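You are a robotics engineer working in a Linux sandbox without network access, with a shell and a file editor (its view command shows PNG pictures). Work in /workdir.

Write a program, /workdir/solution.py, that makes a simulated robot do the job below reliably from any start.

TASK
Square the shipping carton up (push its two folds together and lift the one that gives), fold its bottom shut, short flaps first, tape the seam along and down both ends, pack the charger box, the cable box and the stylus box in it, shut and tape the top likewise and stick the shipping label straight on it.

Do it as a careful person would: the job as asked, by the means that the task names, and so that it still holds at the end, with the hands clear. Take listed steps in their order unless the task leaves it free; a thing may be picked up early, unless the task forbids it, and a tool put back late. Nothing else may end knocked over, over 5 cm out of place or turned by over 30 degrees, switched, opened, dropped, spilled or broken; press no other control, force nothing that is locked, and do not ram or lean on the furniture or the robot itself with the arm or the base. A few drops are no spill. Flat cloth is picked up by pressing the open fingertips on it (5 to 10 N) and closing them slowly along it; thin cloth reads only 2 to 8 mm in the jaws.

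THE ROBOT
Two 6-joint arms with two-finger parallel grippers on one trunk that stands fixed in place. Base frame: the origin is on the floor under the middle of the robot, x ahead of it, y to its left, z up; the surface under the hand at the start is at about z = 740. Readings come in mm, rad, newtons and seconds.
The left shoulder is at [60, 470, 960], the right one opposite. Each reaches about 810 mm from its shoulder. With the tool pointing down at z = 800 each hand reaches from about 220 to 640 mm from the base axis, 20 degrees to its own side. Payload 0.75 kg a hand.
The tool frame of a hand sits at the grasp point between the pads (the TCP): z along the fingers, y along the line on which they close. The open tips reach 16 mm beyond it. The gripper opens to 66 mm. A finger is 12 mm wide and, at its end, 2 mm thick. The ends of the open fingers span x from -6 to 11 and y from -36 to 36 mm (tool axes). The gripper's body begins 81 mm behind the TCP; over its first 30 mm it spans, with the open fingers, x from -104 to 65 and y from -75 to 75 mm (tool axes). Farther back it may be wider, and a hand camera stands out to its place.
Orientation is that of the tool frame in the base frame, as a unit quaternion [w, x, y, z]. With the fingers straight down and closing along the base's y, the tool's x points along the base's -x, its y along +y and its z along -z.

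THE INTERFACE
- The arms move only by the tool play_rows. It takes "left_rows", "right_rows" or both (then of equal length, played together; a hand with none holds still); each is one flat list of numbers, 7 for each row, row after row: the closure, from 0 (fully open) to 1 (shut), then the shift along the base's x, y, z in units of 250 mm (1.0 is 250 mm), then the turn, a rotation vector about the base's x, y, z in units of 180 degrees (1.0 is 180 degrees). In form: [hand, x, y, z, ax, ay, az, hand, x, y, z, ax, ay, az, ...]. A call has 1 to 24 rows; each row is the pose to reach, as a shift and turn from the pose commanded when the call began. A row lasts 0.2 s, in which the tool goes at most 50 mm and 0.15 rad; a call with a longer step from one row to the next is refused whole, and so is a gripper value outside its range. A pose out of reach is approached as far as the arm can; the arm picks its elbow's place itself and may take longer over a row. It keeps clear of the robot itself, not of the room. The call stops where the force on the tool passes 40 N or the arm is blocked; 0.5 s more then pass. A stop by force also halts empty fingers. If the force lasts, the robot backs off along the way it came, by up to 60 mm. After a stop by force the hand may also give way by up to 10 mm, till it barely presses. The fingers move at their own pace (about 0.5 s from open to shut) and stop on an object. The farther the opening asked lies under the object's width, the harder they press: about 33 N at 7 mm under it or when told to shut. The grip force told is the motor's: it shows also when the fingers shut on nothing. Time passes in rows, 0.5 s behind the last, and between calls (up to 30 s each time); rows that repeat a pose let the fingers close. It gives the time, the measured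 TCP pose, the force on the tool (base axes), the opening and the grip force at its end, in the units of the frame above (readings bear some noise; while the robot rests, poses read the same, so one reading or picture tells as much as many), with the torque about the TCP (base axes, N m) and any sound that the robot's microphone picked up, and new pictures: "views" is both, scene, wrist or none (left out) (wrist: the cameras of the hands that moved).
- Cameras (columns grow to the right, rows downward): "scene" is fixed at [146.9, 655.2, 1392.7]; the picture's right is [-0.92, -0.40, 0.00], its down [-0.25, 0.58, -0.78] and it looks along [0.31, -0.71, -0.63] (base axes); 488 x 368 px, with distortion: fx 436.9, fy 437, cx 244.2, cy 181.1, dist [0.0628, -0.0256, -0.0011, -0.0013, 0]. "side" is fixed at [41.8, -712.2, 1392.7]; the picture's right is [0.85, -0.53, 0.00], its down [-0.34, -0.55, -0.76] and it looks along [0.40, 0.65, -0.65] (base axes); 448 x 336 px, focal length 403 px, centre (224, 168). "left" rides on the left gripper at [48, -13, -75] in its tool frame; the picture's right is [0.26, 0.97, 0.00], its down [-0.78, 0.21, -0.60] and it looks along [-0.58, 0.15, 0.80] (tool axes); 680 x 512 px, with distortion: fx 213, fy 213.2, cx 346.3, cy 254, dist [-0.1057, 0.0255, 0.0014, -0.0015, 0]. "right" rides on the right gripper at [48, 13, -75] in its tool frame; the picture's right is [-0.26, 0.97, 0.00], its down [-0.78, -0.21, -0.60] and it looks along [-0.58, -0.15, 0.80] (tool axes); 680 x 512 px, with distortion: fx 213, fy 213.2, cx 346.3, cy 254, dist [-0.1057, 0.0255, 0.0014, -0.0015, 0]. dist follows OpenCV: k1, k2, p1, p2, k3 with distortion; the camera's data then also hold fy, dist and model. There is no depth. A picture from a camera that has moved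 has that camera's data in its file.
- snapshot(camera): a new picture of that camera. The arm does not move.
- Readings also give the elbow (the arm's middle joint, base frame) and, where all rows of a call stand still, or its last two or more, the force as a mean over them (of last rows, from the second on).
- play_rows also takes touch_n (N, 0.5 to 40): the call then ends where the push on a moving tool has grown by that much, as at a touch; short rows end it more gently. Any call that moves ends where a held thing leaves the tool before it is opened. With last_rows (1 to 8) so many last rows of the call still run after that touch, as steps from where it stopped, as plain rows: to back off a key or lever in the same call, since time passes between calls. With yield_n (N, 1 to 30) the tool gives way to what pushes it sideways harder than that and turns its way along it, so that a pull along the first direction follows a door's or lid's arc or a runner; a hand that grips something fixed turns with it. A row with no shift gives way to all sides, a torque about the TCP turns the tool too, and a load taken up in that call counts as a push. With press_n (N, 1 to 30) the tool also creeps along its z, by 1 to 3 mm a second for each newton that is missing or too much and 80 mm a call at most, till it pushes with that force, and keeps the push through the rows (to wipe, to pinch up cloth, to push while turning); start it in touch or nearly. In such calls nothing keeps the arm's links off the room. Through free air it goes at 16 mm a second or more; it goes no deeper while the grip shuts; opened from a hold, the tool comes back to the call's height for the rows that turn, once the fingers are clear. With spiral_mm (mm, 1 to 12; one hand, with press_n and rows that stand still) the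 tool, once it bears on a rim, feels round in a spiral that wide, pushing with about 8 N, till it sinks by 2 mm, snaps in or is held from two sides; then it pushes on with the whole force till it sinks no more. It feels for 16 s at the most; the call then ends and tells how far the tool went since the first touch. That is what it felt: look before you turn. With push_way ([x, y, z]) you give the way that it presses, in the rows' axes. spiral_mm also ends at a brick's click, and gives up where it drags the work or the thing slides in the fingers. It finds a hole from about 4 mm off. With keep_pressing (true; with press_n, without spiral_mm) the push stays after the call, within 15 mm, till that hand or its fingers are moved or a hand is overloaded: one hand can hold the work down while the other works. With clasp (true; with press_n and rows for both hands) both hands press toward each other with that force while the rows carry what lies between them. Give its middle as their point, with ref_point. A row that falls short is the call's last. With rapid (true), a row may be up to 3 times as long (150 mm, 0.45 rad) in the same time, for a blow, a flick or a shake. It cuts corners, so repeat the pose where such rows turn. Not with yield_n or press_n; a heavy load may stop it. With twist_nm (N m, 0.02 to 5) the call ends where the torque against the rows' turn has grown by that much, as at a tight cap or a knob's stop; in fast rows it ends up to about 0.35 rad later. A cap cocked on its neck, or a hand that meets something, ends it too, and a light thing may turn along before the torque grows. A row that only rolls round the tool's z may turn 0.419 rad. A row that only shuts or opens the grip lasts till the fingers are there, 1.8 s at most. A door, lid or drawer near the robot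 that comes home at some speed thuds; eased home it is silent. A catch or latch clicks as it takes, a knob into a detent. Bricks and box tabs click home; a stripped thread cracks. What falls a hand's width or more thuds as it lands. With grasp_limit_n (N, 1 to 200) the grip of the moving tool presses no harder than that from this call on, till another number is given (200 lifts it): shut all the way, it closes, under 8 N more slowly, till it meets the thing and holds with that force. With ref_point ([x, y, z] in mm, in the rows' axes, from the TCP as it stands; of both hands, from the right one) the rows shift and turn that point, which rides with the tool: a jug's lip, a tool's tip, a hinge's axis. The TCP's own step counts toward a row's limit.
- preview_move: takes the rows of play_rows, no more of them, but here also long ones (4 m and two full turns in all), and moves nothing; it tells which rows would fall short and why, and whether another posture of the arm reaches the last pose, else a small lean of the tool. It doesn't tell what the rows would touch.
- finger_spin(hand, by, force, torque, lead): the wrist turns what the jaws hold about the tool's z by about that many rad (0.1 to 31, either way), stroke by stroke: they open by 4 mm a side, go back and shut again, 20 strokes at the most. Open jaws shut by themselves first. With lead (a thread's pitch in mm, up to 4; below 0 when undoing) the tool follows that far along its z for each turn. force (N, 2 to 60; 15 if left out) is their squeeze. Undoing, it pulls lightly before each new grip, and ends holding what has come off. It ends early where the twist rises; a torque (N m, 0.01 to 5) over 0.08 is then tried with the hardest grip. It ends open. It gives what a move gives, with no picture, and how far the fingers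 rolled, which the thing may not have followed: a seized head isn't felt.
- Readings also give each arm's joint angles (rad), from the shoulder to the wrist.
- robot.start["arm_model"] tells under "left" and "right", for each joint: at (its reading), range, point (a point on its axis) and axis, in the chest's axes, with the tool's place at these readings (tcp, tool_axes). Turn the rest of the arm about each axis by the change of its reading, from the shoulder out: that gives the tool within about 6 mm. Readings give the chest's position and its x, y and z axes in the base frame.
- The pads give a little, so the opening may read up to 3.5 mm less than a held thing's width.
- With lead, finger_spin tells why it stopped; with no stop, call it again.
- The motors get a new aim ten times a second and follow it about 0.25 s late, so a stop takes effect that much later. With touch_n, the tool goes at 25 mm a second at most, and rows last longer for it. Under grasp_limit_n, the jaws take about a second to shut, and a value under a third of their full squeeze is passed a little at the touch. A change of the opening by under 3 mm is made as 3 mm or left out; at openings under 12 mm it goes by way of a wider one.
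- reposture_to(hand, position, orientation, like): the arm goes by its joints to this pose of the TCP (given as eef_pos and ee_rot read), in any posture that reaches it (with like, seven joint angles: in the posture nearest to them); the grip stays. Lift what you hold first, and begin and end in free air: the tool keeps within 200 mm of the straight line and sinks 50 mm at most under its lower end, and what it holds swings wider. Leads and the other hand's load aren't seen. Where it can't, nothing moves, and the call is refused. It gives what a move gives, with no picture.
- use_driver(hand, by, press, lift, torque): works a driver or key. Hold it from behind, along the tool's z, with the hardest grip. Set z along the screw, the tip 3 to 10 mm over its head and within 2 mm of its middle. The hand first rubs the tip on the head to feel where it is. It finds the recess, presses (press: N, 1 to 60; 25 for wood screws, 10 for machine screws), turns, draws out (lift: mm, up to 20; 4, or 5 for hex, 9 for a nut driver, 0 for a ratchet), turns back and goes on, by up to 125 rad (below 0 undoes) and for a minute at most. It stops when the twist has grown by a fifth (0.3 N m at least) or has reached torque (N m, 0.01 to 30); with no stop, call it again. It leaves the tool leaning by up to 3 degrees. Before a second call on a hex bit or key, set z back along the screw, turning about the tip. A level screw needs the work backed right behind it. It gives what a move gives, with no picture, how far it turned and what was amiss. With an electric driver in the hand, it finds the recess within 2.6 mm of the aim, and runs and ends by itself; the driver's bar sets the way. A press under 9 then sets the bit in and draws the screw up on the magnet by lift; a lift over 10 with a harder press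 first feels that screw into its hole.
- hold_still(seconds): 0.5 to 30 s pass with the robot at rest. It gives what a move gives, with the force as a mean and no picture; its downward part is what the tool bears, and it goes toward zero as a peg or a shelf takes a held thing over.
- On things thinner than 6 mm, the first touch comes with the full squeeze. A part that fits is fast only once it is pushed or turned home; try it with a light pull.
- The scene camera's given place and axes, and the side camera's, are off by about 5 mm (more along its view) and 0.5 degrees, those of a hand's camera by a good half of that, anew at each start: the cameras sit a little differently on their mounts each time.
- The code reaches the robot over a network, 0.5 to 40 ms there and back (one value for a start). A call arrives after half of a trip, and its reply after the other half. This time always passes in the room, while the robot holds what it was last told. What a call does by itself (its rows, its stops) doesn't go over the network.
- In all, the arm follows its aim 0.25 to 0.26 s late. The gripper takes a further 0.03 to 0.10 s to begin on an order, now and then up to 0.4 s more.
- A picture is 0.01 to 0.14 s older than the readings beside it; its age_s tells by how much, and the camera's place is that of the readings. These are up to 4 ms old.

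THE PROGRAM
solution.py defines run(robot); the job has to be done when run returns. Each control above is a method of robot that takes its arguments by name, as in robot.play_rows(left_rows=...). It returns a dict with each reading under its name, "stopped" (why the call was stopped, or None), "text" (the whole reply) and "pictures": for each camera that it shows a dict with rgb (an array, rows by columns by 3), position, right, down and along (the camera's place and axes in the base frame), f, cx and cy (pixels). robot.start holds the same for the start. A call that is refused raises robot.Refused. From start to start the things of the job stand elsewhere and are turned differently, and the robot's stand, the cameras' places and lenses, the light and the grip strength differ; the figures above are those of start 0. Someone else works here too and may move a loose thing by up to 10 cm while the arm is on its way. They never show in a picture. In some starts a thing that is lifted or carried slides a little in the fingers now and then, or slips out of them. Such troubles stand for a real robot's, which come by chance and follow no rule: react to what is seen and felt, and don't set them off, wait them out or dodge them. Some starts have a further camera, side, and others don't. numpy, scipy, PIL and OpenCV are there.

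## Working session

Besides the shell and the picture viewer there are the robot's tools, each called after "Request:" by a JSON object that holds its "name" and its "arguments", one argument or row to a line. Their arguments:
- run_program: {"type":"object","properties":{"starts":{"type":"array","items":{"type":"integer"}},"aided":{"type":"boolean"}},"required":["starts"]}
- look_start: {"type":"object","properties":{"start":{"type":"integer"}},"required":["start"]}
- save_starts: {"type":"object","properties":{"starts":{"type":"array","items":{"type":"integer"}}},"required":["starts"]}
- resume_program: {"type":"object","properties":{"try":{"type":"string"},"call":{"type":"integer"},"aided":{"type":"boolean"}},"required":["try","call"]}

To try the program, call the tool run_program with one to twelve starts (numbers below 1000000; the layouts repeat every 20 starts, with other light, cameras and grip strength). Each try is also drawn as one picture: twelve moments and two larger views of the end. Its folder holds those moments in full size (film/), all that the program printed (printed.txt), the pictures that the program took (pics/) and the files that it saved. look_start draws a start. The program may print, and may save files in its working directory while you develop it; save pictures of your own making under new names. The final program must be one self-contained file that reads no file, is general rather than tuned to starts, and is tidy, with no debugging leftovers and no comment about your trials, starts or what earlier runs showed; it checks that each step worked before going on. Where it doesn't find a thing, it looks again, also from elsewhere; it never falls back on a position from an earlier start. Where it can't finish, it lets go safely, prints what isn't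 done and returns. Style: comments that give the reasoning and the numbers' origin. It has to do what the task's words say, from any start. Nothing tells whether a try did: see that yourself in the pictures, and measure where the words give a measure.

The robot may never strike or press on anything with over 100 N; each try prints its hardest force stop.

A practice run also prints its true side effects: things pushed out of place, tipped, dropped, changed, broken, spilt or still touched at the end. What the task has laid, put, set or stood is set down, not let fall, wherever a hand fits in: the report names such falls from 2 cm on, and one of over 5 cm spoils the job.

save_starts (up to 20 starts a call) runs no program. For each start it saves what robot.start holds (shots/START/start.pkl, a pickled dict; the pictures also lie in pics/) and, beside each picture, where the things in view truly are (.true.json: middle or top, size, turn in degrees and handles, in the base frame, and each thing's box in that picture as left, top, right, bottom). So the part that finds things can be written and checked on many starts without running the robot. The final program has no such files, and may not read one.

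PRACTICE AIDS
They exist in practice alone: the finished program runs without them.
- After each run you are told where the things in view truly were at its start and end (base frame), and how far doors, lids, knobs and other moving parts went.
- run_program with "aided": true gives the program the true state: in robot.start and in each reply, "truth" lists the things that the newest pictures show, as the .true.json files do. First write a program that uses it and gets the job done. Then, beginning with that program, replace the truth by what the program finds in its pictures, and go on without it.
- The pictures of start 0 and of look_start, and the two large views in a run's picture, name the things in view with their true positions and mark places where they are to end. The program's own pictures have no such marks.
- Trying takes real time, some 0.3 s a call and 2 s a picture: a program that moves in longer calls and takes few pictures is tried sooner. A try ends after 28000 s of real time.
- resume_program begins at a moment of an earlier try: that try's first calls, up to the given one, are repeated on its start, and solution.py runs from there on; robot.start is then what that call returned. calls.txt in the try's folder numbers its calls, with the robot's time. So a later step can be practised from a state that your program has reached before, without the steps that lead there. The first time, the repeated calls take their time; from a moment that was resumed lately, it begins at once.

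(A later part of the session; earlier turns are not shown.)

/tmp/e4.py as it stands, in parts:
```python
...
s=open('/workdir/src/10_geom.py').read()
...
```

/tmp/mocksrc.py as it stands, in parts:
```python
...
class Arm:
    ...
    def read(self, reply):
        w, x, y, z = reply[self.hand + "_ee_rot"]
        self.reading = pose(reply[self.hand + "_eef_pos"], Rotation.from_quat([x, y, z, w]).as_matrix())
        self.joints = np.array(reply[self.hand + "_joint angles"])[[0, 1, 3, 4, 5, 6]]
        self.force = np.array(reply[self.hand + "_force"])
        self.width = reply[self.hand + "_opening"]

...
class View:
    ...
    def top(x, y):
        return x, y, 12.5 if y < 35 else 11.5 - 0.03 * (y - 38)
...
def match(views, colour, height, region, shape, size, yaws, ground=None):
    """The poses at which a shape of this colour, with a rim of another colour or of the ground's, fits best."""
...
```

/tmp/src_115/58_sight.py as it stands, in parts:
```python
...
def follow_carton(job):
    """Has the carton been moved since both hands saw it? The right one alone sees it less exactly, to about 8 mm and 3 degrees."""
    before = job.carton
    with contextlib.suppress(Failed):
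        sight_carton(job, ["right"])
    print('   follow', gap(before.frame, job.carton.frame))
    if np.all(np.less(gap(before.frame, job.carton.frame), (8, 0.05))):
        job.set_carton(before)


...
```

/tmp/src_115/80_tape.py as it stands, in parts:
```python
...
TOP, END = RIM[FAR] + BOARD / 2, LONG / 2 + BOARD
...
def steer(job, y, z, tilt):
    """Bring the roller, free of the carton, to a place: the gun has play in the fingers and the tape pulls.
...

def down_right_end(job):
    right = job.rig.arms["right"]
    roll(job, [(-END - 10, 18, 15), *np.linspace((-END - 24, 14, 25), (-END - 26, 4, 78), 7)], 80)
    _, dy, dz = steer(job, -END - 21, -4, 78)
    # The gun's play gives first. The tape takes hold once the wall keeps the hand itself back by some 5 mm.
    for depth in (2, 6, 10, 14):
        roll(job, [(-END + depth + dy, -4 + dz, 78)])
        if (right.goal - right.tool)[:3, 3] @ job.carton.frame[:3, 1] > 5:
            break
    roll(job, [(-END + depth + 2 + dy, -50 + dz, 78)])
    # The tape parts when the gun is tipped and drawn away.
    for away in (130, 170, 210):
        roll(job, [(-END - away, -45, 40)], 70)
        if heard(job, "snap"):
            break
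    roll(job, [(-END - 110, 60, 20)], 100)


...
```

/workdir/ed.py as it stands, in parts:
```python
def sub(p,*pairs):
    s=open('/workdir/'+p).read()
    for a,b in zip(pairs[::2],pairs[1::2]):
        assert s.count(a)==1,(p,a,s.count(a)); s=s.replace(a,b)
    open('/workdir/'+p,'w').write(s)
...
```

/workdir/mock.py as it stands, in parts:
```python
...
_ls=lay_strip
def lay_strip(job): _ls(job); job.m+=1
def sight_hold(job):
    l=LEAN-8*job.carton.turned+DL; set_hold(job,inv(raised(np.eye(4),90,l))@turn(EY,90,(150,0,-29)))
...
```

```bash
cd /workdir && cat > /tmp/wall.py <<'E'
import glob,re
rows=[]
for f in sorted(glob.glob('/workdir/runs/09[4-9]*/out.txt')+glob.glob('/workdir/runs/1*/out.txt')):
    L=open(f).read().split('\n'); step=''
    for i,l in enumerate(L):
        if l.startswith('=='): step=l[3:5]
        m=re.match(r'#(\d+) \((-\d+), (-?\d+), 78\) roller',l)
        if m and -120<int(m[2]) and int(m[3])<-28 and '40)' in L[i+1]:
            n=0
            while re.match(r'#(\d+) \((-\d+), (-?\d+), 78\) roller',L[i-1-n]): n+=1
            g=next((x for x in L[i:] if x.startswith('   gaps') or 'TROUBLE' in x),'')
            bad='-155' in g or '-145' in g
            sh=lambda s: re.sub(r'\s+',' ',re.sub(r'phi.*play','p',s.split(' roller')[1])).replace('.','')
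            rows.append((bad,f.split('/')[-2],step,m[1],n,sh(L[i-1-n]),sh(L[i-1]),sh(l),'T' if 'TROUBLE' in g else ''))
print(len(rows),sum(r[0] for r in rows))
for r in rows:
    if r[0]: print(*r[1:],sep=' | ')
print()
import collections; print(collections.Counter((r[2],r[4]) for r in rows))
for r in rows[-28:]: print(*r[1:],sep=' | ')
E
python3 /tmp/wall.py | cut -c1-220
```

```text
218 15
094_start38 | 4  | 333 | 4 |  [ -46 -139 13] p -1 e [-2 1 -4] C [ 398 -219] 7  |  [ -46 -104 13] p -1 e [-1 0 -6] C [ 398 -219] 7  |  [-49 -94 12] p 6 e [-1 1 1] C [ 398 -219] 7  | 
094_start38 | 4  | 516 | 4 |  [ 41 138 10] p -2 e [-2 1 -4] C [ 381 -218] -168  |  [ 41 102 13] p -1 e [-2 1 -5] C [ 381 -218] -168  |  [43 93 12] p 6 e [-0 1 1] C [ 381 -218] -168  | 
094_start38 | 4  | 584 | 4 |  [ 32 136 9] p -2 e [-1 2 -5] C [ 381 -218] -168  |  [ 35 101 12] p -2 e [-0 1 -6] C [ 381 -218] -168  |  [37 92 13] p 6 e [0 0 0] C [ 381 -218] -168  | 
100_start53 | 4  | 506 | 4 |  [-37 141 -23] p -1 e [-0 1 -5] C [ 374 -214] -168  |  [-45 132 -46] p -6 e [ 0 -3 -4] C [ 378 -210] -166  |  [-43 132 -90] p -6 e [ 1 -3 -3] C [ 379 -208] -165 snap | 
100_start53 | 9  | 945 | 1 |  [ -0 135 -6] p -1 e [-0 -1 -1] C [ 387 -217] -173  |  [-19 126 -25] p -6 e [ 0 -5 -1] C [ 387 -216] -173 rip |  [-20 127 -71] p -6 e [ 1 -6 0] C [ 387 -215] -173  | 
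101_start60 | 4  | 316 | 4 |  [ -40 -139 10] p -2 e [-2 -0 -4] C [ 370 -212] 10  |  [ -41 -104 12] p -1 e [-1 -0 -6] C [ 370 -212] 10  |  [-43 -94 13] p 6 e [-1 -0 1] C [ 370 -212] 10  | 
101_start60 | 4  | 499 | 4 |  [ 41 139 12] p -1 e [-1 -1 -3] C [ 362 -214] -167  |  [ 41 104 13] p -1 e [ 0 0 -5] C [ 362 -214] -167  |  [43 95 12] p 6 e [ 1 -0 2] C [ 362 -214] -167  | 
101_start60 | 4  | 578 | 4 |  [ 40 139 11] p -2 e [ 1 -2 -2] C [ 363 -214] -167  |  [ 44 105 13] p -1 e [ 1 -3 -3] C [ 363 -214] -167  |  [41 94 12] p 6 e [ 1 -2 4] C [ 363 -214] -167  | 
101_start60 | 4  | 652 | 4 |  [ 46 140 12] p -1 e [-1 1 -4] C [ 362 -214] -167  |  [ 44 104 12] p -1 e [ 0 1 -5] C [ 362 -214] -167  |  [44 93 13] p 7 e [-0 1 1] C [ 362 -214] -167  | 
101_start60 | 9  | 1100 | 2 |  [ -1 135 -4] p -1 e [ 0 1 -1] C [ 375 -219] -173  |  [-22 126 -25] p -6 e [ 2 -7 -2] C [ 375 -218] -173  |  [-22 127 -68] p -6 e [ 3 -7 2] C [ 375 -215] -173  | 
101_start63 | 4  | 507 | 4 |  [-62 145 -21] p -1 e [-1 2 -5] C [ 383 -217] -166  |  [-57 132 -51] p -5 e [-1 -2 -4] C [ 383 -216] -166  |  [-60 131 -93] p -5 e [ 1 -2 -1] C [ 384 -215] -166 snap | 
101_start63 | 9  | 1006 | 2 |  [ -0 135 -6] p -1 e [-0 2 -6] C [ 399 -224] -172  |  [-19 127 -27] p -6 e [ 1 -6 -5] C [ 399 -223] -172  |  [-21 126 -70] p -6 e [ 2 -7 -2] C [ 399 -222] -172  | 
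110_start211 | 4  | 556 | 2 |  [ 3 134 -0] p -0 e [-10 3 10] C [ 382 -217] -174  |  [ 0 121 4] p -1 e [-6 -6 14] C [ 385 -212] -172  |  [ -2 122 5] p 7 e [-4 -8 20] C [ 386 -202] -171  | 
110_start211 | 4  | 626 | 2 |  [ 1 135 -1] p -0 e [-9 4 11] C [ 386 -202] -171  |  [ -4 122 4] p -1 e [-6 -7 15] C [ 387 -198] -170  |  [ -5 122 3] p 7 e [-5 -9 18] C [ 387 -187] -169  | 
110_start231 | 4  | 518 | 2 |  [ 2 132 0] p 0 e [-7 4 12] C [ 375 -216] -169  |  [ -2 120 5] p -1 e [-5 -6 15] C [ 377 -213] -167  |  [ -5 119 7] p 7 e [-5 -7 18] C [ 379 -203] -165  | 

Counter({('9 ', 1): 65, ('9 ', 2): 54, ('4 ', 4): 27, ('4 ', 1): 24, ('9 ', 3): 15, ('4 ', 3): 14, ('4 ', 2): 11, ('9 ', 4): 8})
110_start206 | 4  | 496 | 3 |  [ -1 138 -6] p -0 e [-2 0 -5] C [ 399 -219] -172  |  [ -5 126 -24] p -1 e [-0 -5 -2] C [ 398 -212] -172 rip |  [ -4 127 -61] p -2 e [-0 -3 -2] C [ 397 -207] -172 rip | 
110_start206 | 9  | 869 | 1 |  [ -2 135 -6] p 0 e [ 1 1 -3] C [ 389 -224] -176  |  [ -9 125 -15] p -2 e [ 2 -6 -1] C [ 389 -223] -176 rip |  [ -9 125 -65] p -3 e [ 4 -6 -0] C [ 389 -223] -176 rip, snap, rip | 
110_start206 | 9  | 976 | 1 |  [ 1 -134 -6] p 0 e [-0 2 -5] C [ 382 -223] 10  |  [ 8 -126 -19] p -3 e [ 1 -5 -2] C [ 382 -223] 10 rip |  [ 10 -126 -67] p -5 e [ 1 -5 -0] C [ 382 -222] 10 rip, snap, rip | 
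110_start208 | 4  | 379 | 1 |  [ -2 -136 -7] p -0 e [-1 -0 -6] C [ 384 -210] 13  |  [ 2 -126 -18] p -2 e [-1 -6 -4] C [ 384 -208] 13 rip |  [ -4 -124 -59] p -2 e [-0 -6 -2] C [ 387 -206] 14 rip | 
110_start208 | 4  | 486 | 3 |  [ 0 138 -2] p 0 e [-0 0 -3] C [ 364 -213] -168  |  [ -2 125 -22] p -2 e [ 0 -5 -2] C [ 364 -207] -167 rip |  [ 0 125 -60] p -3 e [ 0 -4 -1] C [ 364 -203] -166 rip | 
110_start208 | 9  | 881 | 1 |  [ -2 134 -6] p -1 e [-0 1 -2] C [ 389 -207] -169  |  [ -9 127 -23] p -5 e [ 0 -6 -2] C [ 389 -207] -169 rip |  [-16 126 -72] p -6 e [ 2 -6 0] C [ 389 -207] -169 rip | 
110_start208 | 9  | 987 | 1 |  [ 1 -134 -8] p -1 e [-0 1 -4] C [ 408 -208] 11  |  [ 11 -127 -28] p -6 e [ 1 -7 -3] C [ 408 -208] 11 rip |  [ 15 -126 -70] p -6 e [ 1 -7 -0] C [ 407 -206] 11 rip, snap, rip | 
110_start211 | 4  | 438 | 4 |  [ -3 -133 -3] p -0 e [-8 4 11] C [ 387 -214] 8  |  [ -14 -125 -36] p -10 e [-8 -3 12] C [ 386 -213] 7  |  [ -14 -126 -83] p -11 e [-7 -3 14] C [ 386 -213] 7 rip | 
110_start211 | 4  | 556 | 2 |  [ 3 134 -0] p -0 e [-10 3 10] C [ 382 -217] -174  |  [ 0 121 4] p -1 e [-6 -6 14] C [ 385 -212] -172  |  [ -2 122 5] p 7 e [-4 -8 20] C [ 386 -202] -171  | 
110_start211 | 4  | 626 | 2 |  [ 1 135 -1] p -0 e [-9 4 11] C [ 386 -202] -171  |  [ -4 122 4] p -1 e [-6 -7 15] C [ 387 -198] -170  |  [ -5 122 3] p 7 e [-5 -9 18] C [ 387 -187] -169  | 
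110_start211 | 4  | 695 | 4 |  [ 0 134 -3] p -0 e [-8 4 10] C [ 387 -187] -169  |  [ 12 125 -38] p -10 e [-6 -3 11] C [ 387 -187] -169  |  [ 14 126 -86] p -11 e [-6 -4 13] C [ 387 -187] -169 rip | 
110_start211 | 9  | 1071 | 2 |  [ 1 137 -9] p -1 e [-2 -1 -2] C [ 391 -213] -172  |  [-12 127 -28] p -6 e [-0 -7 -2] C [ 391 -213] -172  |  [-14 127 -70] p -5 e [ 1 -8 -0] C [ 392 -211] -172 rip, snap, rip | 
110_start211 | 9  | 1180 | 2 |  [ -1 -137 -8] p -1 e [-1 1 -4] C [ 382 -216] 13  |  [ 12 -126 -26] p -5 e [ 0 -7 -4] C [ 382 -216] 13  |  [ 12 -126 -69] p -5 e [ 1 -7 -1] C [ 382 -214] 13 rip, snap, rip | 
110_start217 | 4  | 343 | 4 |  [ 2 -134 -5] p -1 e [-2 1 -4] C [ 401 -215] 2  |  [ 13 -126 -38] p -5 e [-0 -6 -2] C [ 403 -204] 3  |  [ -3 -126 -65] p -5 e [-0 -3 -1] C [ 409 -197] 8 rip | 
110_start217 | 4  | 449 | 4 |  [ 2 135 -6] p -1 e [-2 2 -3] C [ 387 -211] -165  |  [ -5 127 -36] p -6 e [-1 -6 -3] C [ 388 -201] -163  |  [ 6 126 -66] p -5 e [-0 -5 -0] C [ 392 -195] -160 rip | 
110_start217 | 9  | 846 | 2 |  [ -2 135 -6] p -2 e [-0 1 -3] C [ 394 -222] -177  |  [-18 126 -23] p -6 e [ 2 -6 -2] C [ 395 -219] -177  |  [-18 126 -68] p -6 e [ 2 -6 -1] C [ 395 -217] -177  | 
110_start217 | 9  | 942 | 1 |  [ -0 -132 -4] p -1 e [-3 1 -4] C [ 387 -213] 11  |  [ 15 -126 -22] p -5 e [-0 -5 -2] C [ 388 -211] 11 rip |  [ 17 -127 -66] p -5 e [ 0 -6 0] C [ 388 -210] 11 rip, snap, rip | 
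110_start219 | 4  | 357 | 1 |  [ 0 -133 -4] p 0 e [-1 1 -4] C [ 376 -215] 3  |  [ 3 -126 -20] p -2 e [-1 -5 -2] C [ 376 -210] 3 rip |  [ -2 -125 -58] p -3 e [ 0 -3 -1] C [ 378 -206] 4 rip | 
110_start219 | 4  | 466 | 1 |  [ -2 135 -6] p -0 e [-3 2 -4] C [ 377 -216] -168  |  [ -5 126 -17] p -2 e [-0 -5 -4] C [ 376 -213] -168 rip |  [ 1 125 -61] p -2 e [ 0 -5 -2] C [ 379 -212] -166 rip | 
110_start219 | 9  | 850 | 1 |  [ -2 135 -6] p -1 e [-1 1 -1] C [ 389 -215] -169  |  [ -4 125 -16] p -2 e [ 1 -8 -2] C [ 389 -215] -169 rip |  [ -5 126 -63] p -3 e [ 1 -8 1] C [ 389 -214] -169 rip, snap, rip | 
110_start219 | 9  | 989 | 1 |  [ -2 -134 -7] p -1 e [-2 1 -5] C [ 428 -212] 9  |  [ 5 -126 -21] p -4 e [-1 -7 -5] C [ 427 -212] 9 rip |  [ 11 -126 -67] p -5 e [-1 -7 -1] C [ 427 -212] 9 rip, snap, rip | 
110_start231 | 4  | 415 | 4 |  [ -2 -135 -6] p -1 e [-8 5 11] C [ 388 -215] 8  |  [ 1 -125 -33] p -7 e [-6 -4 12] C [ 388 -210] 8  |  [ -8 -126 -74] p -8 e [-6 -2 13] C [ 390 -206] 10 rip | 
110_start231 | 4  | 518 | 2 |  [ 2 132 0] p 0 e [-7 4 12] C [ 375 -216] -169  |  [ -2 120 5] p -1 e [-5 -6 15] C [ 377 -213] -167  |  [ -5 119 7] p 7 e [-5 -7 18] C [ 379 -203] -165  | 
110_start231 | 4  | 592 | 4 |  [-10 137 -9] p -0 e [-7 4 9] C [ 379 -202] -165  |  [ 3 124 -37] p -8 e [-7 -3 12] C [ 379 -202] -165  |  [ 6 125 -85] p -9 e [-7 -3 13] C [ 380 -201] -164 rip | 
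110_start231 | 9  | 953 | 2 |  [ -1 136 -6] p -1 e [-1 2 -3] C [ 390 -214] -169  |  [-15 127 -27] p -6 e [ 0 -6 -3] C [ 390 -214] -169  |  [-17 126 -69] p -5 e [ 2 -6 -0] C [ 389 -212] -169  | 
110_start231 | 9  | 1059 | 2 |  [ 1 -134 -6] p -1 e [-0 1 -3] C [ 396 -215] 6  |  [ 19 -127 -28] p -5 e [ 1 -7 -2] C [ 396 -215] 6  |  [ 21 -127 -72] p -5 e [ 2 -6 0] C [ 395 -212] 6  | 
116_start317 | 4  | 371 | 1 |  [ -17 -134 3] p -0 e [ 1 1 -2] C [ 398 -218] 8  |  [ -4 -124 0] p -1 e [ 2 -7 1] C [ 403 -212] 11 rip |  [ -7 -125 -58] p -2 e [ 3 -3 0] C [ 404 -210] 11 rip | 
116_start317 | 4  | 478 | 1 |  [ 1 134 -3] p -0 e [-0 -0 -5] C [ 389 -214] -169  |  [ 1 126 -19] p -3 e [-0 -6 -3] C [ 389 -211] -169 rip |  [ 10 125 -63] p -4 e [ 0 -4 -1] C [ 393 -209] -166 rip | 
```

```bash
cd /workdir && python3 - <<'E'
from ed import sub
sub('src/80_tape.py','''def down_right_end(job):
    right''','''def down_right_end(job, z):
    """The roller meets the wall at z, just under the edge; level with the edge it would climb back on top."""
    right''',
'steer(job, -END - 21, -4, 78)','steer(job, -END - 21, z, 78)',
'(-END + depth + dy, -4 + dz, 78)','(-END + depth + dy, z + dz, 78)',
'''def lay_strip(job):
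    """One strip from beyond the middle to the right end and down it, while the left hand holds flaps and carton."""''',
'''def lay_strip(job, wall_missed):
    """One strip from beyond the middle to the right end and down it, while the left hand holds flaps and carton."""''',
'    down_right_end(job)\n','    down_right_end(job, -13 if wall_missed else -7)\n',
'            lay_strip(job)\n','            lay_strip(job, np.abs(gaps[gaps < 0]).min(initial=END) > END - 20)\n')
sub('src/58_sight.py','''    """Has the carton been moved since both hands saw it? The right one alone sees it less exactly, to about 8 mm and 3 degrees."""''',
'''    """In case the carton has been moved since both hands saw it. One alone sees it only to 8 mm and 3 degrees."""''')
sub('mock.py','def lay_strip(job): _ls(job); job.m+=1','def lay_strip(job,m): _ls(job,m or os.environ.get("LOW")); job.m+=1')
E
grep -n "steer\|78)" runs/110_start231/out.txt | sed -n 1,24p | cut -c1-150; LOW=1 python3 mock.py 0 3 11 16 | cut -c1-200; cat src/70_form.py
```

```text
139:#402 ('steer', 20, 30, 36) roller [-4. 18. 33.] phi 35 lean 1 play -0 e [-6.  4.  8.] C [ 388. -215.] 8 
145:#408 (-139, 4, 78) roller [  -3. -143.    0.] phi 75 lean 1 play -1 e [-7.  2. 12.] C [ 388. -215.] 8 
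148:#410 ('steer', -134, -4, 78) roller [  -2. -135.   -6.] phi 75 lean 2 play -1 e [-8.  5. 11.] C [ 388. -215.] 8 
149:#411 (-111, -4, 78) roller [   1. -125.  -18.] phi 72 lean 2 play -5 e [-7. -2. 10.] C [ 388. -215.] 8 rip
150:#412 (-107, -4, 78) roller [   0. -126.  -27.] phi 70 lean 2 play -7 e [-8. -2. 10.] C [ 388. -214.] 8 
151:#413 (-103, -4, 78) roller [  -2. -126.  -31.] phi 70 lean 2 play -7 e [-7. -3. 11.] C [ 388. -213.] 8 
152:#414 (-99, -4, 78) roller [   1. -125.  -33.] phi 72 lean 2 play -7 e [-6. -4. 12.] C [ 388. -210.] 8 
153:#415 (-97, -50, 78) roller [  -8. -126.  -74.] phi 68 lean 2 play -8 e [-6. -2. 13.] C [ 390. -206.] 10 rip
188:#501 ('steer', 20, 30, 36) roller [  3. -13.  32.] phi -34 lean -1 play -1 e [-5.  1.  6.] C [ 375. -216.] -169 
191:#503 ('steer', 20, 30, 36) roller [ -4. -16.  28.] phi -36 lean -2 play 0 e [-6.  1.  7.] C [ 375. -216.] -169 
194:#505 ('steer', 20, 30, 36) roller [ -4. -13.  24.] phi -35 lean -1 play -0 e [-5.  1.  4.] C [ 375. -216.] -169 
197:#507 ('steer', 20, 30, 36) roller [ -2. -15.  26.] phi -35 lean -1 play -0 e [-5.  2.  4.] C [ 375. -216.] -169 
203:#513 (-139, 4, 78) roller [  5. 138.   6.] phi -76 lean -1 play -1 e [-8.  4. 11.] C [ 375. -216.] -169 
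206:#515 ('steer', -134, -4, 78) roller [  2. 132.   0.] phi -77 lean -2 play 0 e [-7.  4. 12.] C [ 375. -216.] -169 
207:#516 (-111, -4, 78) roller [ -3. 120.   5.] phi -77 lean -4 play -0 e [-6. -4. 13.] C [ 376. -215.] -168 rip
208:#517 (-107, -4, 78) roller [ -2. 120.   5.] phi -77 lean -6 play -1 e [-5. -6. 15.] C [ 377. -213.] -167 
209:#518 (-105, -50, 78) roller [ -5. 119.   7.] phi -88 lean -10 play 7 e [-5. -7. 18.] C [ 379. -203.] -165 
230:#567 ('steer', 20, 30, 36) roller [ -3. -16.  31.] phi -34 lean -2 play -0 e [-4.  2.  5.] C [ 379. -202.] -165 
233:#569 ('steer', 20, 30, 36) roller [ -4. -15.  29.] phi -35 lean -2 play -0 e [-5.  3.  7.] C [ 379. -202.] -165 
236:#571 ('steer', 20, 30, 36) roller [ -6. -14.  27.] phi -35 lean -2 play -0 e [-5.  2.  7.] C [ 379. -202.] -165 
239:#573 ('steer', 20, 30, 36) roller [ -6. -14.  26.] phi -35 lean -2 play -0 e [-4.  1.  6.] C [ 379. -202.] -165 
245:#579 (-139, 4, 78) roller [  1. 137.   8.] phi -77 lean -2 play -0 e [-8.  4. 11.] C [ 379. -202.] -165 
248:#581 ('steer', -134, -4, 78) roller [  2. 132.   1.] phi -77 lean -2 play -0 e [-7.  4. 11.] C [ 379. -202.] -165 
251:#583 ('steer', -134, -4, 78) roller [ -7. 136.  -7.] phi -78 lean -3 play 0 e [-8.  4. 11.] C [ 379. -202.] -165 
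0 12s ok ["standing it up 8 right ['stand_up:1887', 'robot']"]
3 15s ok []
11 19s ok ["squaring the carton 1 left ['square:2687', 'open_up:1862', 'robot']", "labelling 6 left ['stick_label:2540', 'lay_label:2525', 'robot']"]
16 14s ok []


# --------------------------------------------------------- squaring the carton

ASTRIDE = 26        # the jaws' opening round a fold


def lying(flat, angle=90):
    """The carton where the flat one lay, its right wall raised by this angle: its front wall stays on the table."""
    a = np.radians(angle)
    return Carton(flat @ shift(0, WIDE / 2 * (1 - np.cos(a)), BOARD + WIDE / 2 * np.sin(a)) @ turn(EY, -90), angle - 90)


def pin_runs(flat):
    """The left hand's shut tips come down beside the left fold, slide into its notch, and later draw back from it."""
    return [[flat @ tipped(p, heading, dip, roll) for p in ((0, 203, 80), (0, 199, 0.5), (0, 185, 0.5), (0, 226, 18))]
            for heading in (-90, -75, -60, -110) for dip in (42, 46) for roll in (90, -90)]


def right_fold(angle):
    """The right fold's hinge, the right wall raised by this angle.
    From the upright on it is taken 4 mm low, to bear down on it."""
    a, radius = np.radians(angle), np.interp(angle, (70, 90), (150, 146))
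    return vec(0, -36 - radius * np.cos(a), 3.7 + radius * np.sin(a))


def scoop(flat, side, angle, inward=0.0, up=0.0):
    """The right hand's lower fingertip in the right fold's notch."""
    dip = np.interp(angle, (0, 90, 135), (62, 39.5, 66.5))
    return flat @ tipped(right_fold(angle) + (0, inward, up), 90, dip, 90 * side, (4, -33 * side, 16))


def straddle(flat, side, angle, inward=0.0, up=0.0):
    """The right hand's fingertips on both walls of the right fold. In mid-air its notch is too small to be hit."""
    dip = max(angle / 2, 40)
    d, a = np.radians((dip, max(angle, dip)))
    beyond = ASTRIDE * (np.sin(d) + np.cos(d) / np.tan(a)) - BOARD / np.tan(a / 2)
    return flat @ tipped(right_fold(angle) + (0, beyond + inward, BOARD + up), 90, dip, 90 * side, (4, ASTRIDE / 2 * side, 16))


def scoop_runs(flat, start=2, lead=scoop):
    way_in = ((-14, 70), (-16, 0)) if lead is scoop else ((-50, 35),)
    return [[lead(flat, side, start, *step) for step in way_in]
            + [lead(flat, side, angle) for angle in np.linspace(start, 134, 6)] for side in (1, -1)]


def flap_hold(carton, dip, aside, s, side=FAR):
    """The right hand's pinch on a long flap."""
    return (carton.flap(side) @ shift(0, 0, 58) @ turn(EZ, 90 * side) @ turn(EY, dip) @ turn(EX, aside)
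            @ aim((0, 0, 0), -EZ, s * EX) @ pose(-vec(*CONTACT)))


def lift_runs(frame, site, skew=0.0, height=STANDING):
    """The right hand pinches the lying carton's upper flap and stands the carton up, its middle at this height."""
    steps = np.linspace(0, 1, 10)
    way = [blend(frame @ turn(EY, 90), site, s) @ turn(EY, 90 * s - 90) for s in steps]
    # Its lower edge has to slide, and would jam if it were pressed on the table; so it passes up to 8 mm above.
    for step, a in zip(way, steps * np.pi / 2):
        step[2, 3] = TABLE + height * np.sin(a) + (WIDE / 2 + 1) * np.cos(a) + 8 * np.sin(2 * a)
    # The flap has play in the fingers, so the hand leads by 16 degrees to get the carton over its dead centre.
    runs = [[flap_hold(Carton(f, skew), lead, aside, side) for f, lead in zip(way + way[-1:], [16] * 10 + [0])]
            for aside in (-10, 0, 10, 30) for side in (1, -1)]
    return [[run[0] @ shift(0, 0, -45)] + run + [moved(run[-1], 35 * EZ)] for run in runs]


def zones(flat, site):
    """The parts of the table that the squaring and the later work need."""
    return [block(flat, (290, 400, 100)), block(flat, (190, 640, 100)), block(site, (270, 480, 100))]


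def drag(job, goal):
    """Slide the flat carton to this place with the right hand's fingertips pressed on its middle."""
    rig, flat, right = job.rig, job.flat, job.rig.arms["right"]
    holds = [flat @ aim((0, -10, 12.5), turn(EX, lean)[:3, :3] @ -EZ, s * EX) @ shift(0, 0, -16)
             for lean in (0, 20) for s in (1, -1)]
    way = goal[:3, 3] - flat[:3, 3]
    rig.grip({"right": 66})
    hold = holds[rig.approach("right", [[moved(h, 60 * EZ), h, moved(h, way)] for h in holds], ("carton", "table"))]
    # A reading of 16 N is some 10 N of true push.
    for depth in range(-4, 13, 2):
        rig.move({"right": moved(hold, -depth * EZ)}, 60)
        if right.force[2] > 16:
            break
    rig.move({"right": moved(right.goal, way)}, 60)
    rig.move({"right": moved(right.goal, (right.goal - right.tool)[:3, 3] * (1, 1, 0))})
    rig.move({"right": moved(right.tool, 70 * EZ)})
    job.lay_flat(moved(flat, way))


def swivel(job, goal):
    """Turn the flat carton to the goal's heading by a push on an edge, near a corner; False if there is no room for it.
    It turns about a point some 75 mm beyond its middle."""
    rig, flat = job.rig, job.flat
    angle = yaw_of(inv(flat) @ goal)
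    mirror, pushes = vec(np.sign(angle), 1, 1), []
    for point, way, centre in (((-131, -150, 4), EX, 75 * EY), ((129, 150, 4), -EX, -75 * EY),
                               ((100, -186, 4), EY, -110 * EX), ((-100, 186, 4), -EY, 110 * EX)):
        point, way = point * mirror, way * mirror
        turned = [flat @ turn(EZ, a, centre * mirror) for a in np.linspace(0, angle, 4)]
        tips = [at(flat, point - 10 * way)] + [at(frame, point) for frame in turned] + [at(turned[-1], point - 6 * way)]
        if lying_room(job, turned[-1]) > min(lying_room(job, flat) - 3, 0):
            pushes += [(gap(turned[-1], goal)[0], turned[-1], [tipped(tip, heading, dip, roll) for tip in
                                                               [tips[0] + 50 * EZ] + tips + [tips[-1] + 50 * EZ]])
                       for heading, dip in ((0, 88), (30, 70), (70, 70)) for roll in (0, 180)]
    rig.grip({"right": 0})
    for _, end, run in sorted(pushes, key=lambda push: push[0]):
        if rig.rate("right", run, ("carton", "table"))[2] > 5:
            rig.approach("right", [run], ("carton", "table"))
            rig.move({"right": run[1:]}, 60)
            job.lay_flat(end)
            return True
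    return False


def open_up(job, start):
    """Push the folds together and lift the right one, from the angle at which the right wall stands. The creases
    spring back by about 45 degrees, so the wall is taken on to 134 degrees, which is as far as it goes."""
    rig, flat, (left, right) = job.rig, job.flat, job.rig.arms.values()

    def pin(inward, up=-6):
        return flat @ shift(0, -inward, up) @ inv(flat) @ touching

    def tip():
        return at(inv(flat) @ right.tool, (4, -33 * side, 16))

    def apart():
        return np.linalg.norm((at(inv(flat) @ left.tool, (4, 0, 16)) - tip())[1:])

    def squeeze(angle, inward, up=0, until=0):
        """Lead the right hand inward till the folds are that near or it reads 22 N, some 17 of them true.
        The push bends its wrist, which lowers the tip by a fifth of the overlap."""
        for inward in range(inward, 46, 5):
            rig.move({"right": scoop(flat, side, angle, inward, up + inward / 5)}, 40, blocked=True)
            if apart() < until or -right.force @ flat[:3, 1] > 22:
                break
        return inward

    def gives(up):
        """The fold's edge is 7 mm high, and only a push near its hinge starts the walls apart. The tip comes to it from
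        below, since a touch from above tips the carton. Gives the overlap that has taken the wall to 23 degrees, or None."""
        rig.move({"right": [scoop(flat, side, 2, -16, z) for z in (12, -4, up)]}, 50)
        rig.settle("right"); print('   ready', tip()); st()
        rig.move({"left": pin(1), "right": scoop(flat, side, 2, -2, up)}, 40)
        rig.move({"left": pin(4), "right": scoop(flat, side, 2, 6, up)}, 40, blocked=True)
        inward = squeeze(2, 12, up)
        before = apart(); print('   pushed', tip(), 'up %.1f apart %.1f inward %d' % (up, before, inward)); st()
        if before > 360:
            rig.move({"right": [scoop(flat, side, angle, inward - less, 2)
                                for angle, less in ((5, 0), (10, 1), (16, 4), (23, 7))]}, 40)
            # At 23 degrees the folds are 7 mm nearer; a carton that only rose as a plank keeps its length.
            inward = squeeze(23, inward - 7, until=before - 4.5); print('   lifted', tip(), 'apart %.1f inward %d' % (apart(), inward)); st('23')
            if 4 < before - apart() < 10:
                return inward
        rig.move({"left": [pin(1), pin(-14)], "right": [scoop(flat, side, 8, 4), scoop(flat, side, 6, -16)]}, 40)
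        return None

    lead, opening = (scoop, 66) if start < 12 else (straddle, ASTRIDE)
    job.carton, job.doubts = lying(flat, start), [lying(flat, angle) for angle in (2, 15, 30, 45, 60, 80)]
    rig.grip({"left": 0, "right": opening}, grasp_limit_n=FIRM)
    runs = pin_runs(flat)
    _, beside, touching, away = runs[rig.approach("left", runs, ("carton", "flaps", "table"), -3)]
    rig.move({"left": [beside, pin(-14)]})
    side = (1, -1)[rig.approach("right", scoop_runs(flat, start, lead), ("carton", "flaps", "table", "arm"), -3)]
    if lead is straddle:
        overlap = 12
        rig.move({"left": [pin(1), pin(3)], "right": [lead(flat, side, start, -12, 6), lead(flat, side, start, overlap)]}, 40); st('astride')
    elif not (overlap := next(filter(None, map(gives, (0, 2, -2, 4, -4, 1, 6))), None)):
        raise Failed("the fold does not give")
    rig.move({"left": [pin(3)] * 7, "right": [lead(flat, side, *step) for step in
                                              np.linspace((max(start + 5, 30), overlap), (82, 8), 7)]}, 50); st('82')
    # The left hand gets in the wall's way now. The right one bears down enough for the table's friction to take over.
    rig.move({"left": [pin(-2), away, away], "right": [lead(flat, side, angle, 6) for angle in (90, 100, 102)]}, 50); st('free')
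    job.set_carton(lying(flat, 102))
    park(rig, "left")
    rig.move({"right": [lead(flat, side, angle, 5) for angle in (110, 120, 128, 134)]}, 50, rest=20); st("134")
    rig.move({"right": [lead(flat, side, angle, 5) for angle in range(130, 79, -10)] + [lead(flat, side, 75, -50, 30)]}, 70)
    job.set_carton(lying(flat, 82))


def stand_up(job):
    rig = job.rig
    for _ in range(3):
        if job.carton.stands:
            return
        height = TOP if job.carton.turned else STANDING
        park(rig, "left")
        rig.grip({"right": 24})
        # Where the arm is too short for the site, the carton is stood up nearer to its shoulder.
        for site in (job.site, moved(job.site, -50 * EY)):
            runs = lift_runs(job.carton.frame, site, job.carton.skew, height)
            if rig.best("right", runs, ("carton", "flaps"))[2] > 1:
                break
        run = runs[rig.approach("right", runs, ("carton", "flaps"))]
        rig.move({"right": run[1]})
        rig.settle("right")
        rig.grip({"right": 0})
        job.expect(job.carton.moved_to(moved(site, height * EZ)))
        rig.move({"right": run[2:-1]})
        rig.grip({"right": 24})
        rig.move({"right": run[-1]})
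        sight_carton(job)
    raise Failed("the carton does not stand")


def true_up(job):
    """The right hand draws the carton to the site by its far flap, and the left one pushes the near wall till the
    corners are right: friction in the creases keeps the walls wherever they are put, some 12 degrees about square."""
    rig, carton, job.mishap = job.rig, job.carton, False
    far = Carton(moved(job.site, (carton.frame[2, 3] - TABLE) * EZ)).wall(FAR)

    def placed(skew):
        return carton.moved_to(far @ inv(Carton(np.eye(4), skew).wall(FAR)), skew)

    # A carton whose far flap is out of reach is first fetched by its near one.
    for side in (FAR, NEAR):
        runs = [[hold @ shift(0, 0, -50), hold, flap_hold(placed(carton.skew), 0, aside, s, side)]
                for aside in (10, 30, 45) for s in (1, -1) for hold in [flap_hold(carton, 0, aside, s, side)]]
        if rig.best("right", runs, ("carton", "flaps"))[2] > 0:
            break
    rig.grip({"left": 0, "right": 40})
    _, hold, there = runs[rig.approach("right", runs, ("carton", "flaps"))]
    rig.move({"right": hold})
    rig.grip({"right": 0})
    rig.move({"right": there}, 60)
    rig.settle("right")
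    job.set_carton(placed(carton.skew))
    if carton.skew < -2 and side == FAR:
        runs = [[tipped(at(placed(skew).wall(LEFT), (BOARD / 2 + 2, 52, 20)), yaw_of(job.site) - 80, dip, roll, (2, 0, 14))
                 for skew in (carton.skew - 14, 1)] for dip in (25, 35, 45) for roll in (0, 90, -90, 180)]
        clear, square_ = runs[rig.approach("left", runs, ("carton", "flaps"))]
        rig.move({"left": [square_, square_, clear]}, 50)
    rig.grip({"right": 16})
    rig.move({"right": there @ shift(0, 0, -50)})
    job.set_carton(placed(0))


# ------------------------------------------------------------------ the flaps

def push_short_flaps(job):
    """The open tube shears away between slippery fingertips. So each hand pushes with the end of a pad, which grips,
    while its other finger passes over the flap; and both push at once, since a crease is stronger than the table's friction."""
    rig, carton, runs = job.rig, job.carton, {}
    rig.grip({"left": 32, "right": 32})
    job.set_carton(carton, (LEFT, RIGHT))
    for hand, side, dips in (("left", LEFT, (40, 45)), ("right", RIGHT, (60, 70))):
        first = min(carton.flaps[UPPER_FLAPS, side], 0) - 13
        tips = [at(carton.flap(side, angle=a), (BOARD / 2, 0, 58)) for a in np.linspace(first, 98, 14)]
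        options = [[tipped(tip, yaw_of(carton.wall(side)) + 180, dip, 90 * s, (2, -16 * s, 16))
                    for tip in [tips[0] + 45 * EZ] + tips] for dip in dips for s in (1, -1)]
        runs[hand] = options[rig.approach(hand, options, ("carton", "flaps", "worked flaps"), -8)]
    rig.move({hand: run[1:] for hand, run in runs.items()}, 60)
    rig.insist(*HANDS); cs(carton,'pushed',job.carton.turned)
    rig.robot.hold_still(seconds=2)
    rig.move({hand: run[:5:-1] + [moved(run[5], 70 * EZ)] for hand, run in runs.items()})
    carton.flaps[UPPER_FLAPS, [LEFT, RIGHT]] = 52
    job.set_carton(carton)


def pushers(carton, side, angle):
    """Runs in which the fingertips follow a long flap to this angle, on the face that they push. They come down clear of
    its edge, and for a push inward they may brace the carton first."""
    now, inward = carton.flaps[UPPER_FLAPS, side], angle > 0
    # Between the flaps the hands are close together, so the left one turns its camera away from the right one.
    headings, dips, rolls = {(NEAR, True): ((-55, -45), (35, 45), (0, 90, -90, 180)),
                             (FAR, True): ((100, 115, 135), (45, 55, 65), (0, 90, -90, 180)),
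                             (NEAR, False): ((-95, -88), (45, 52), (90, 180)),
                             (FAR, False): ((0,), (70, 80, 88), (0, 180))}[side, inward]
    # They push toward the left end, where the left hand reaches and its body clears the short flap.
    face = vec(BOARD / 2 + 2, 45, 55) if inward else vec(-BOARD / 2 - 2, 68, 60)
    face[1] *= 1 if side == FAR else -1
    tips = [at(carton.flap(side, angle=a), face) for a in np.linspace(min(now, 0) - 15 if inward else now + 14, angle, 14)]
    clear = tips[0] + carton.wall(side)[:3, 0] * inward * max(10, 10 - 0.8 * now)
    # The higher the brace, the less the carton tips. The near flap is still up then, and bears it close to its crease.
    lean, height = (min(now, 0), 16) if side == NEAR and now < 8 else (0, -11)
    brace = at(carton.flap(side, angle=lean), (BOARD / 2 + 5, face[1], height)) if inward else clear
    return [[tipped(tip, yaw_of(carton.frame) + carton.skew + heading, dip, roll, (2, 0, 14))
             for tip in [clear + 45 * EZ, clear, brace] + tips]
            for heading, dip, roll in itertools.product(headings, dips, rolls)]


def ready_pushers(job, angle):
    rig, runs = job.rig, {}
    rig.grip({"left": 0, "right": 46 * (angle < 0)})
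    job.set_carton(job.carton, (NEAR, FAR))
    for hand, side in zip(HANDS, (NEAR, FAR)):
        options = pushers(job.carton, side, angle)
        runs[hand] = options[rig.approach(hand, options, ("carton", "worked flaps") + ("flaps", "arm") * (angle > 0), -12)]
    return runs


def open_long_flaps(job, angle):
    """Bend both long flaps outward at once. Card keeps 58 % of what a fold has beyond 11 degrees."""
    rig, runs = job.rig, ready_pushers(job, angle)
    rig.move({hand: run[1:] for hand, run in runs.items()}, 70); cs(job.carton,'pushed',job.carton.turned)
    rig.robot.hold_still(seconds=2)
    rig.move({hand: run[::-1] for hand, run in runs.items()})
    job.carton.flaps[UPPER_FLAPS, [NEAR, FAR]] = 0.58 * (angle + 11)
    job.set_carton(job.carton)


def shut_long_flaps(job):
    """Fold the long flaps flat one by one, while the other hand braces the carton. False if one jams on a short flap."""
    rig, carton, runs = job.rig, job.carton, ready_pushers(job, 90)
    for hand, other, side in (("right", "left", FAR), ("left", "right", NEAR)):
        rig.move({hand: runs[hand][1:4:2], other: runs[other][1:3]}, 70)
        rig.move({hand: runs[hand][4:11]}, 70); cs(carton,'half',job.carton.turned)
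        # Half way the soft wrists lag by some 25 mm. Unless that is made up, the tip slides to the flap's root.
        ways = {hand: runs[hand][10:], other: runs[other][2:3] * 7}
        leads = {h: np.clip((way[0] - rig.arms[h].tool)[:3, 3], -20, 20) for h, way in ways.items()}
        rig.move({h: moved(way[0], leads[h]) for h, way in ways.items()}, 40)
        lags = [(way[0] - rig.arms[h].tool)[:3, 3] @ carton.frame[:3, 0] for h, way in ways.items()]
        jams = abs(lags[0] - lags[1]) > 18; print('   lags', np.array(lags), leads); cs(carton,'led',job.carton.turned)
        if not jams:
            rig.move({h: [moved(p, s * leads[h]) for p, s in zip(way, np.linspace(1, 0, 7))] for h, way in ways.items()}, 60)
            rig.insist(hand); cs(carton,'pushed',job.carton.turned)
            rig.robot.hold_still(seconds=4)
            carton.flaps[UPPER_FLAPS, side] = 50
        back = runs[hand][9 if jams else -1:2:-1]
        rig.move({hand: back, other: runs[other][2:3] * len(back)})
        if jams:
            break
    rig.move({hand: run[1::-1] for hand, run in runs.items()})
    job.set_carton(carton)
    return not jams


def crease(job, side, opening):
    """Pinch a short flap against its wall from above. Card keeps some 60 % of a fold, and a short flap that
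    stands up jams the long ones, so it has to go to about 150 degrees once."""
    rig, carton = job.rig, job.carton
    park(rig, "left")
    start = carton.flaps[UPPER_FLAPS, side] - 15
    # The inner fingertip follows the flap's arc, so that it need not slide; the outer one clears the wall.
    tips = [at(inv(carton.wall(side)) @ carton.flap(side, angle=a), (BOARD / 2, 0, 50))
            for a in np.linspace(min(start, 60), 140, 8)]
    runs = [[carton.wall(side) @ pose(p) @ turn(EY, -lean) @ aim((0, 0, 0), -EZ, s * EX) @ shift(-2, s * 32, -15)
             for p in [tips[0] + 50 * EZ] + tips] for lean in (0, 10) for s in (1, -1)]
    rig.grip({"right": 62})
    run = runs[rig.approach("right", runs, ("carton", "flaps"))]
    rig.move({"right": run[1:]}, 80); cs(carton,'down',job.carton.turned)
    rig.grip({"right": opening}); cs(carton,'pinched',job.carton.turned)
    rig.robot.hold_still(seconds=12)
    rig.grip({"right": 62})
    rig.move({"right": run[:3:-1] + [moved(run[4], 70 * EZ)]}, 80)
    carton.flaps[UPPER_FLAPS, side] = 90
    job.set_carton(carton)


def astray(job):
    """Is the carton skew, or too far from the site for the hands? After a mishap it is taken to be."""
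    off = inv(job.site) @ job.carton.frame
    return job.mishap or job.carton.skew < -3.5 or np.hypot(*off[:2, 3]) > 20 or abs(yaw_of(off)) > 6


def fold_shut(job):
    """Short flaps first, then the long ones, which stay half shut. Over the boxes the short ones have less room to swing."""
    opening, in_way = dict.fromkeys((LEFT, RIGHT), 25 if job.carton.turned else 21), set()
    for _ in range(16):
        flaps = job.carton.flaps[UPPER_FLAPS]
        side = min((LEFT, RIGHT), key=lambda k: flaps[k] - 30 * (k in in_way))
        if min(flaps[NEAR], flaps[FAR]) > 40 and flaps[side] > 70:
            return
        if astray(job):
            true_up(job)
        elif flaps[side] >= 85 and not in_way:
            if not shut_long_flaps(job):
                in_way = {LEFT, RIGHT}
        elif max(flaps[NEAR], flaps[FAR]) > 5:
            open_long_flaps(job, -35)
        elif flaps[side] < 35:
            push_short_flaps(job)
        else:
            crease(job, side, opening[side])
            opening[side] = max(opening[side] - 6, 13)
            in_way.discard(side)
        sight_carton(job)
    raise Failed("the flaps are not folded in")


def splay(job):
    """Bend the long flaps outward, since the hand's body is as wide as the carton."""
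    for angle in (-54, -58, -62, -66, -70, -70):
        if job.carton.flaps[UPPER_FLAPS, [NEAR, FAR]].max() < -17:
            return
        if astray(job):
            true_up(job)
        else:
            open_long_flaps(job, angle)
        sight_carton(job)
    raise Failed("the long flaps do not stay open")


# ------------------------------------------------------------ turning it over

def pin_down(job, point, headings=(-25, -45, -65)):
    """The left hand's shut tips press on this point of the carton's frame, so that the table's friction holds it.
    The wrist is the softer the flatter the hand lies; these overlaps make about 15 N."""
    rig, point = job.rig, at(job.carton.frame, point)
    runs = [[tipped(point + z * EZ, heading, dip, roll) for z in (50, -overlap)]
            for heading in headings for dip, overlap in ((35, 30), (45, 24), (55, 17)) for roll in (0, 90)]
    rig.grip({"left": 0})
    rig.move({"left": runs[rig.approach("left", runs, ("carton", "flaps"), -5)][1]}, 60)


def lift_off(job, hand):
    job.rig.move({hand: moved(job.rig.arms[hand].goal, 90 * EZ)})


def let_go(job):
    lift_off(job, "left")
    park(job.rig, "left")


def tipping_runs(carton, end):
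    """The right hand pinches the near lower flap by its right end and lays the carton on its far wall."""
    way = [blend(carton.frame, end, s) for s in np.linspace(0, 1, 10)]
    for step, a in zip(way, np.linspace(0, np.pi / 2, 10)):
        step[2, 3] = TABLE + STANDING * np.cos(a) + (WIDE / 2 + BOARD) * np.sin(a)
    runs = [[step @ tipped((-(WIDE + BOARD) / 2, 17 - LONG / 2, 32 - STANDING), 90, dip, 0, CONTACT) for step in way]
            for dip in (30, 35, 40)]
    return [[run[0] @ shift(0, 0, -45)] + run + [run[-1] @ shift(0, 0, -45)] for run in runs]


def lay_down(job):
    """Only the fingers' pads hold card; their tips slide on it. So the carton is turned by a flap, in two quarter
    turns. The inner finger has to push the short flap aside, and the left hand holds the carton while it goes in and out."""
    rig = job.rig
    pin_down(job, (-58, 75, TOP))
    # The press may have shifted it; but the hand hides much, so the earlier sighting may have to do.
    with contextlib.suppress(Failed):
        sight_carton(job, ["right"])
    # Turned a little to the right, the lying carton offers its flap where the wrist clears the shoulder.
    end = moved(job.site, vec(55, 0, WIDE / 2 + BOARD)) @ turn(EZ, -15) @ turn(EY, 90)
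    runs = tipping_runs(job.carton, end)
    rig.grip({"right": 24})
    run = runs[rig.approach("right", runs, ("carton", "flaps"))]
    rig.move({"right": run[1]}, 40)
    rig.insist("right"); cs(job.carton,'in')
    rig.grip({"right": 0}); cs(job.carton,'pinched')
    let_go(job)
    carton = Carton(end @ turn(EY, 180), -job.carton.skew)
    carton.flaps[LOWER_FLAPS] = 90
    job.expect(carton)
    rig.move({"right": run[2:-1]}, 70); st('tip')
    pin_down(job, (WIDE / 2 + BOARD, 85, 0)); st('pinned')
    rig.grip({"right": 14}); st('open')
    rig.move({"right": run[-1]}, 60); st('out')
    let_go(job)


def turn_over(job):
    for _ in range(3):
        if job.carton.turned:
            # On its shut bottom it needs less of a margin than on the edges of its flaps.
            job.set_site(98)
            return stand_up(job)
        lay_down(job)
        sight_carton(job)
    raise Failed("the carton does not tip over")
```

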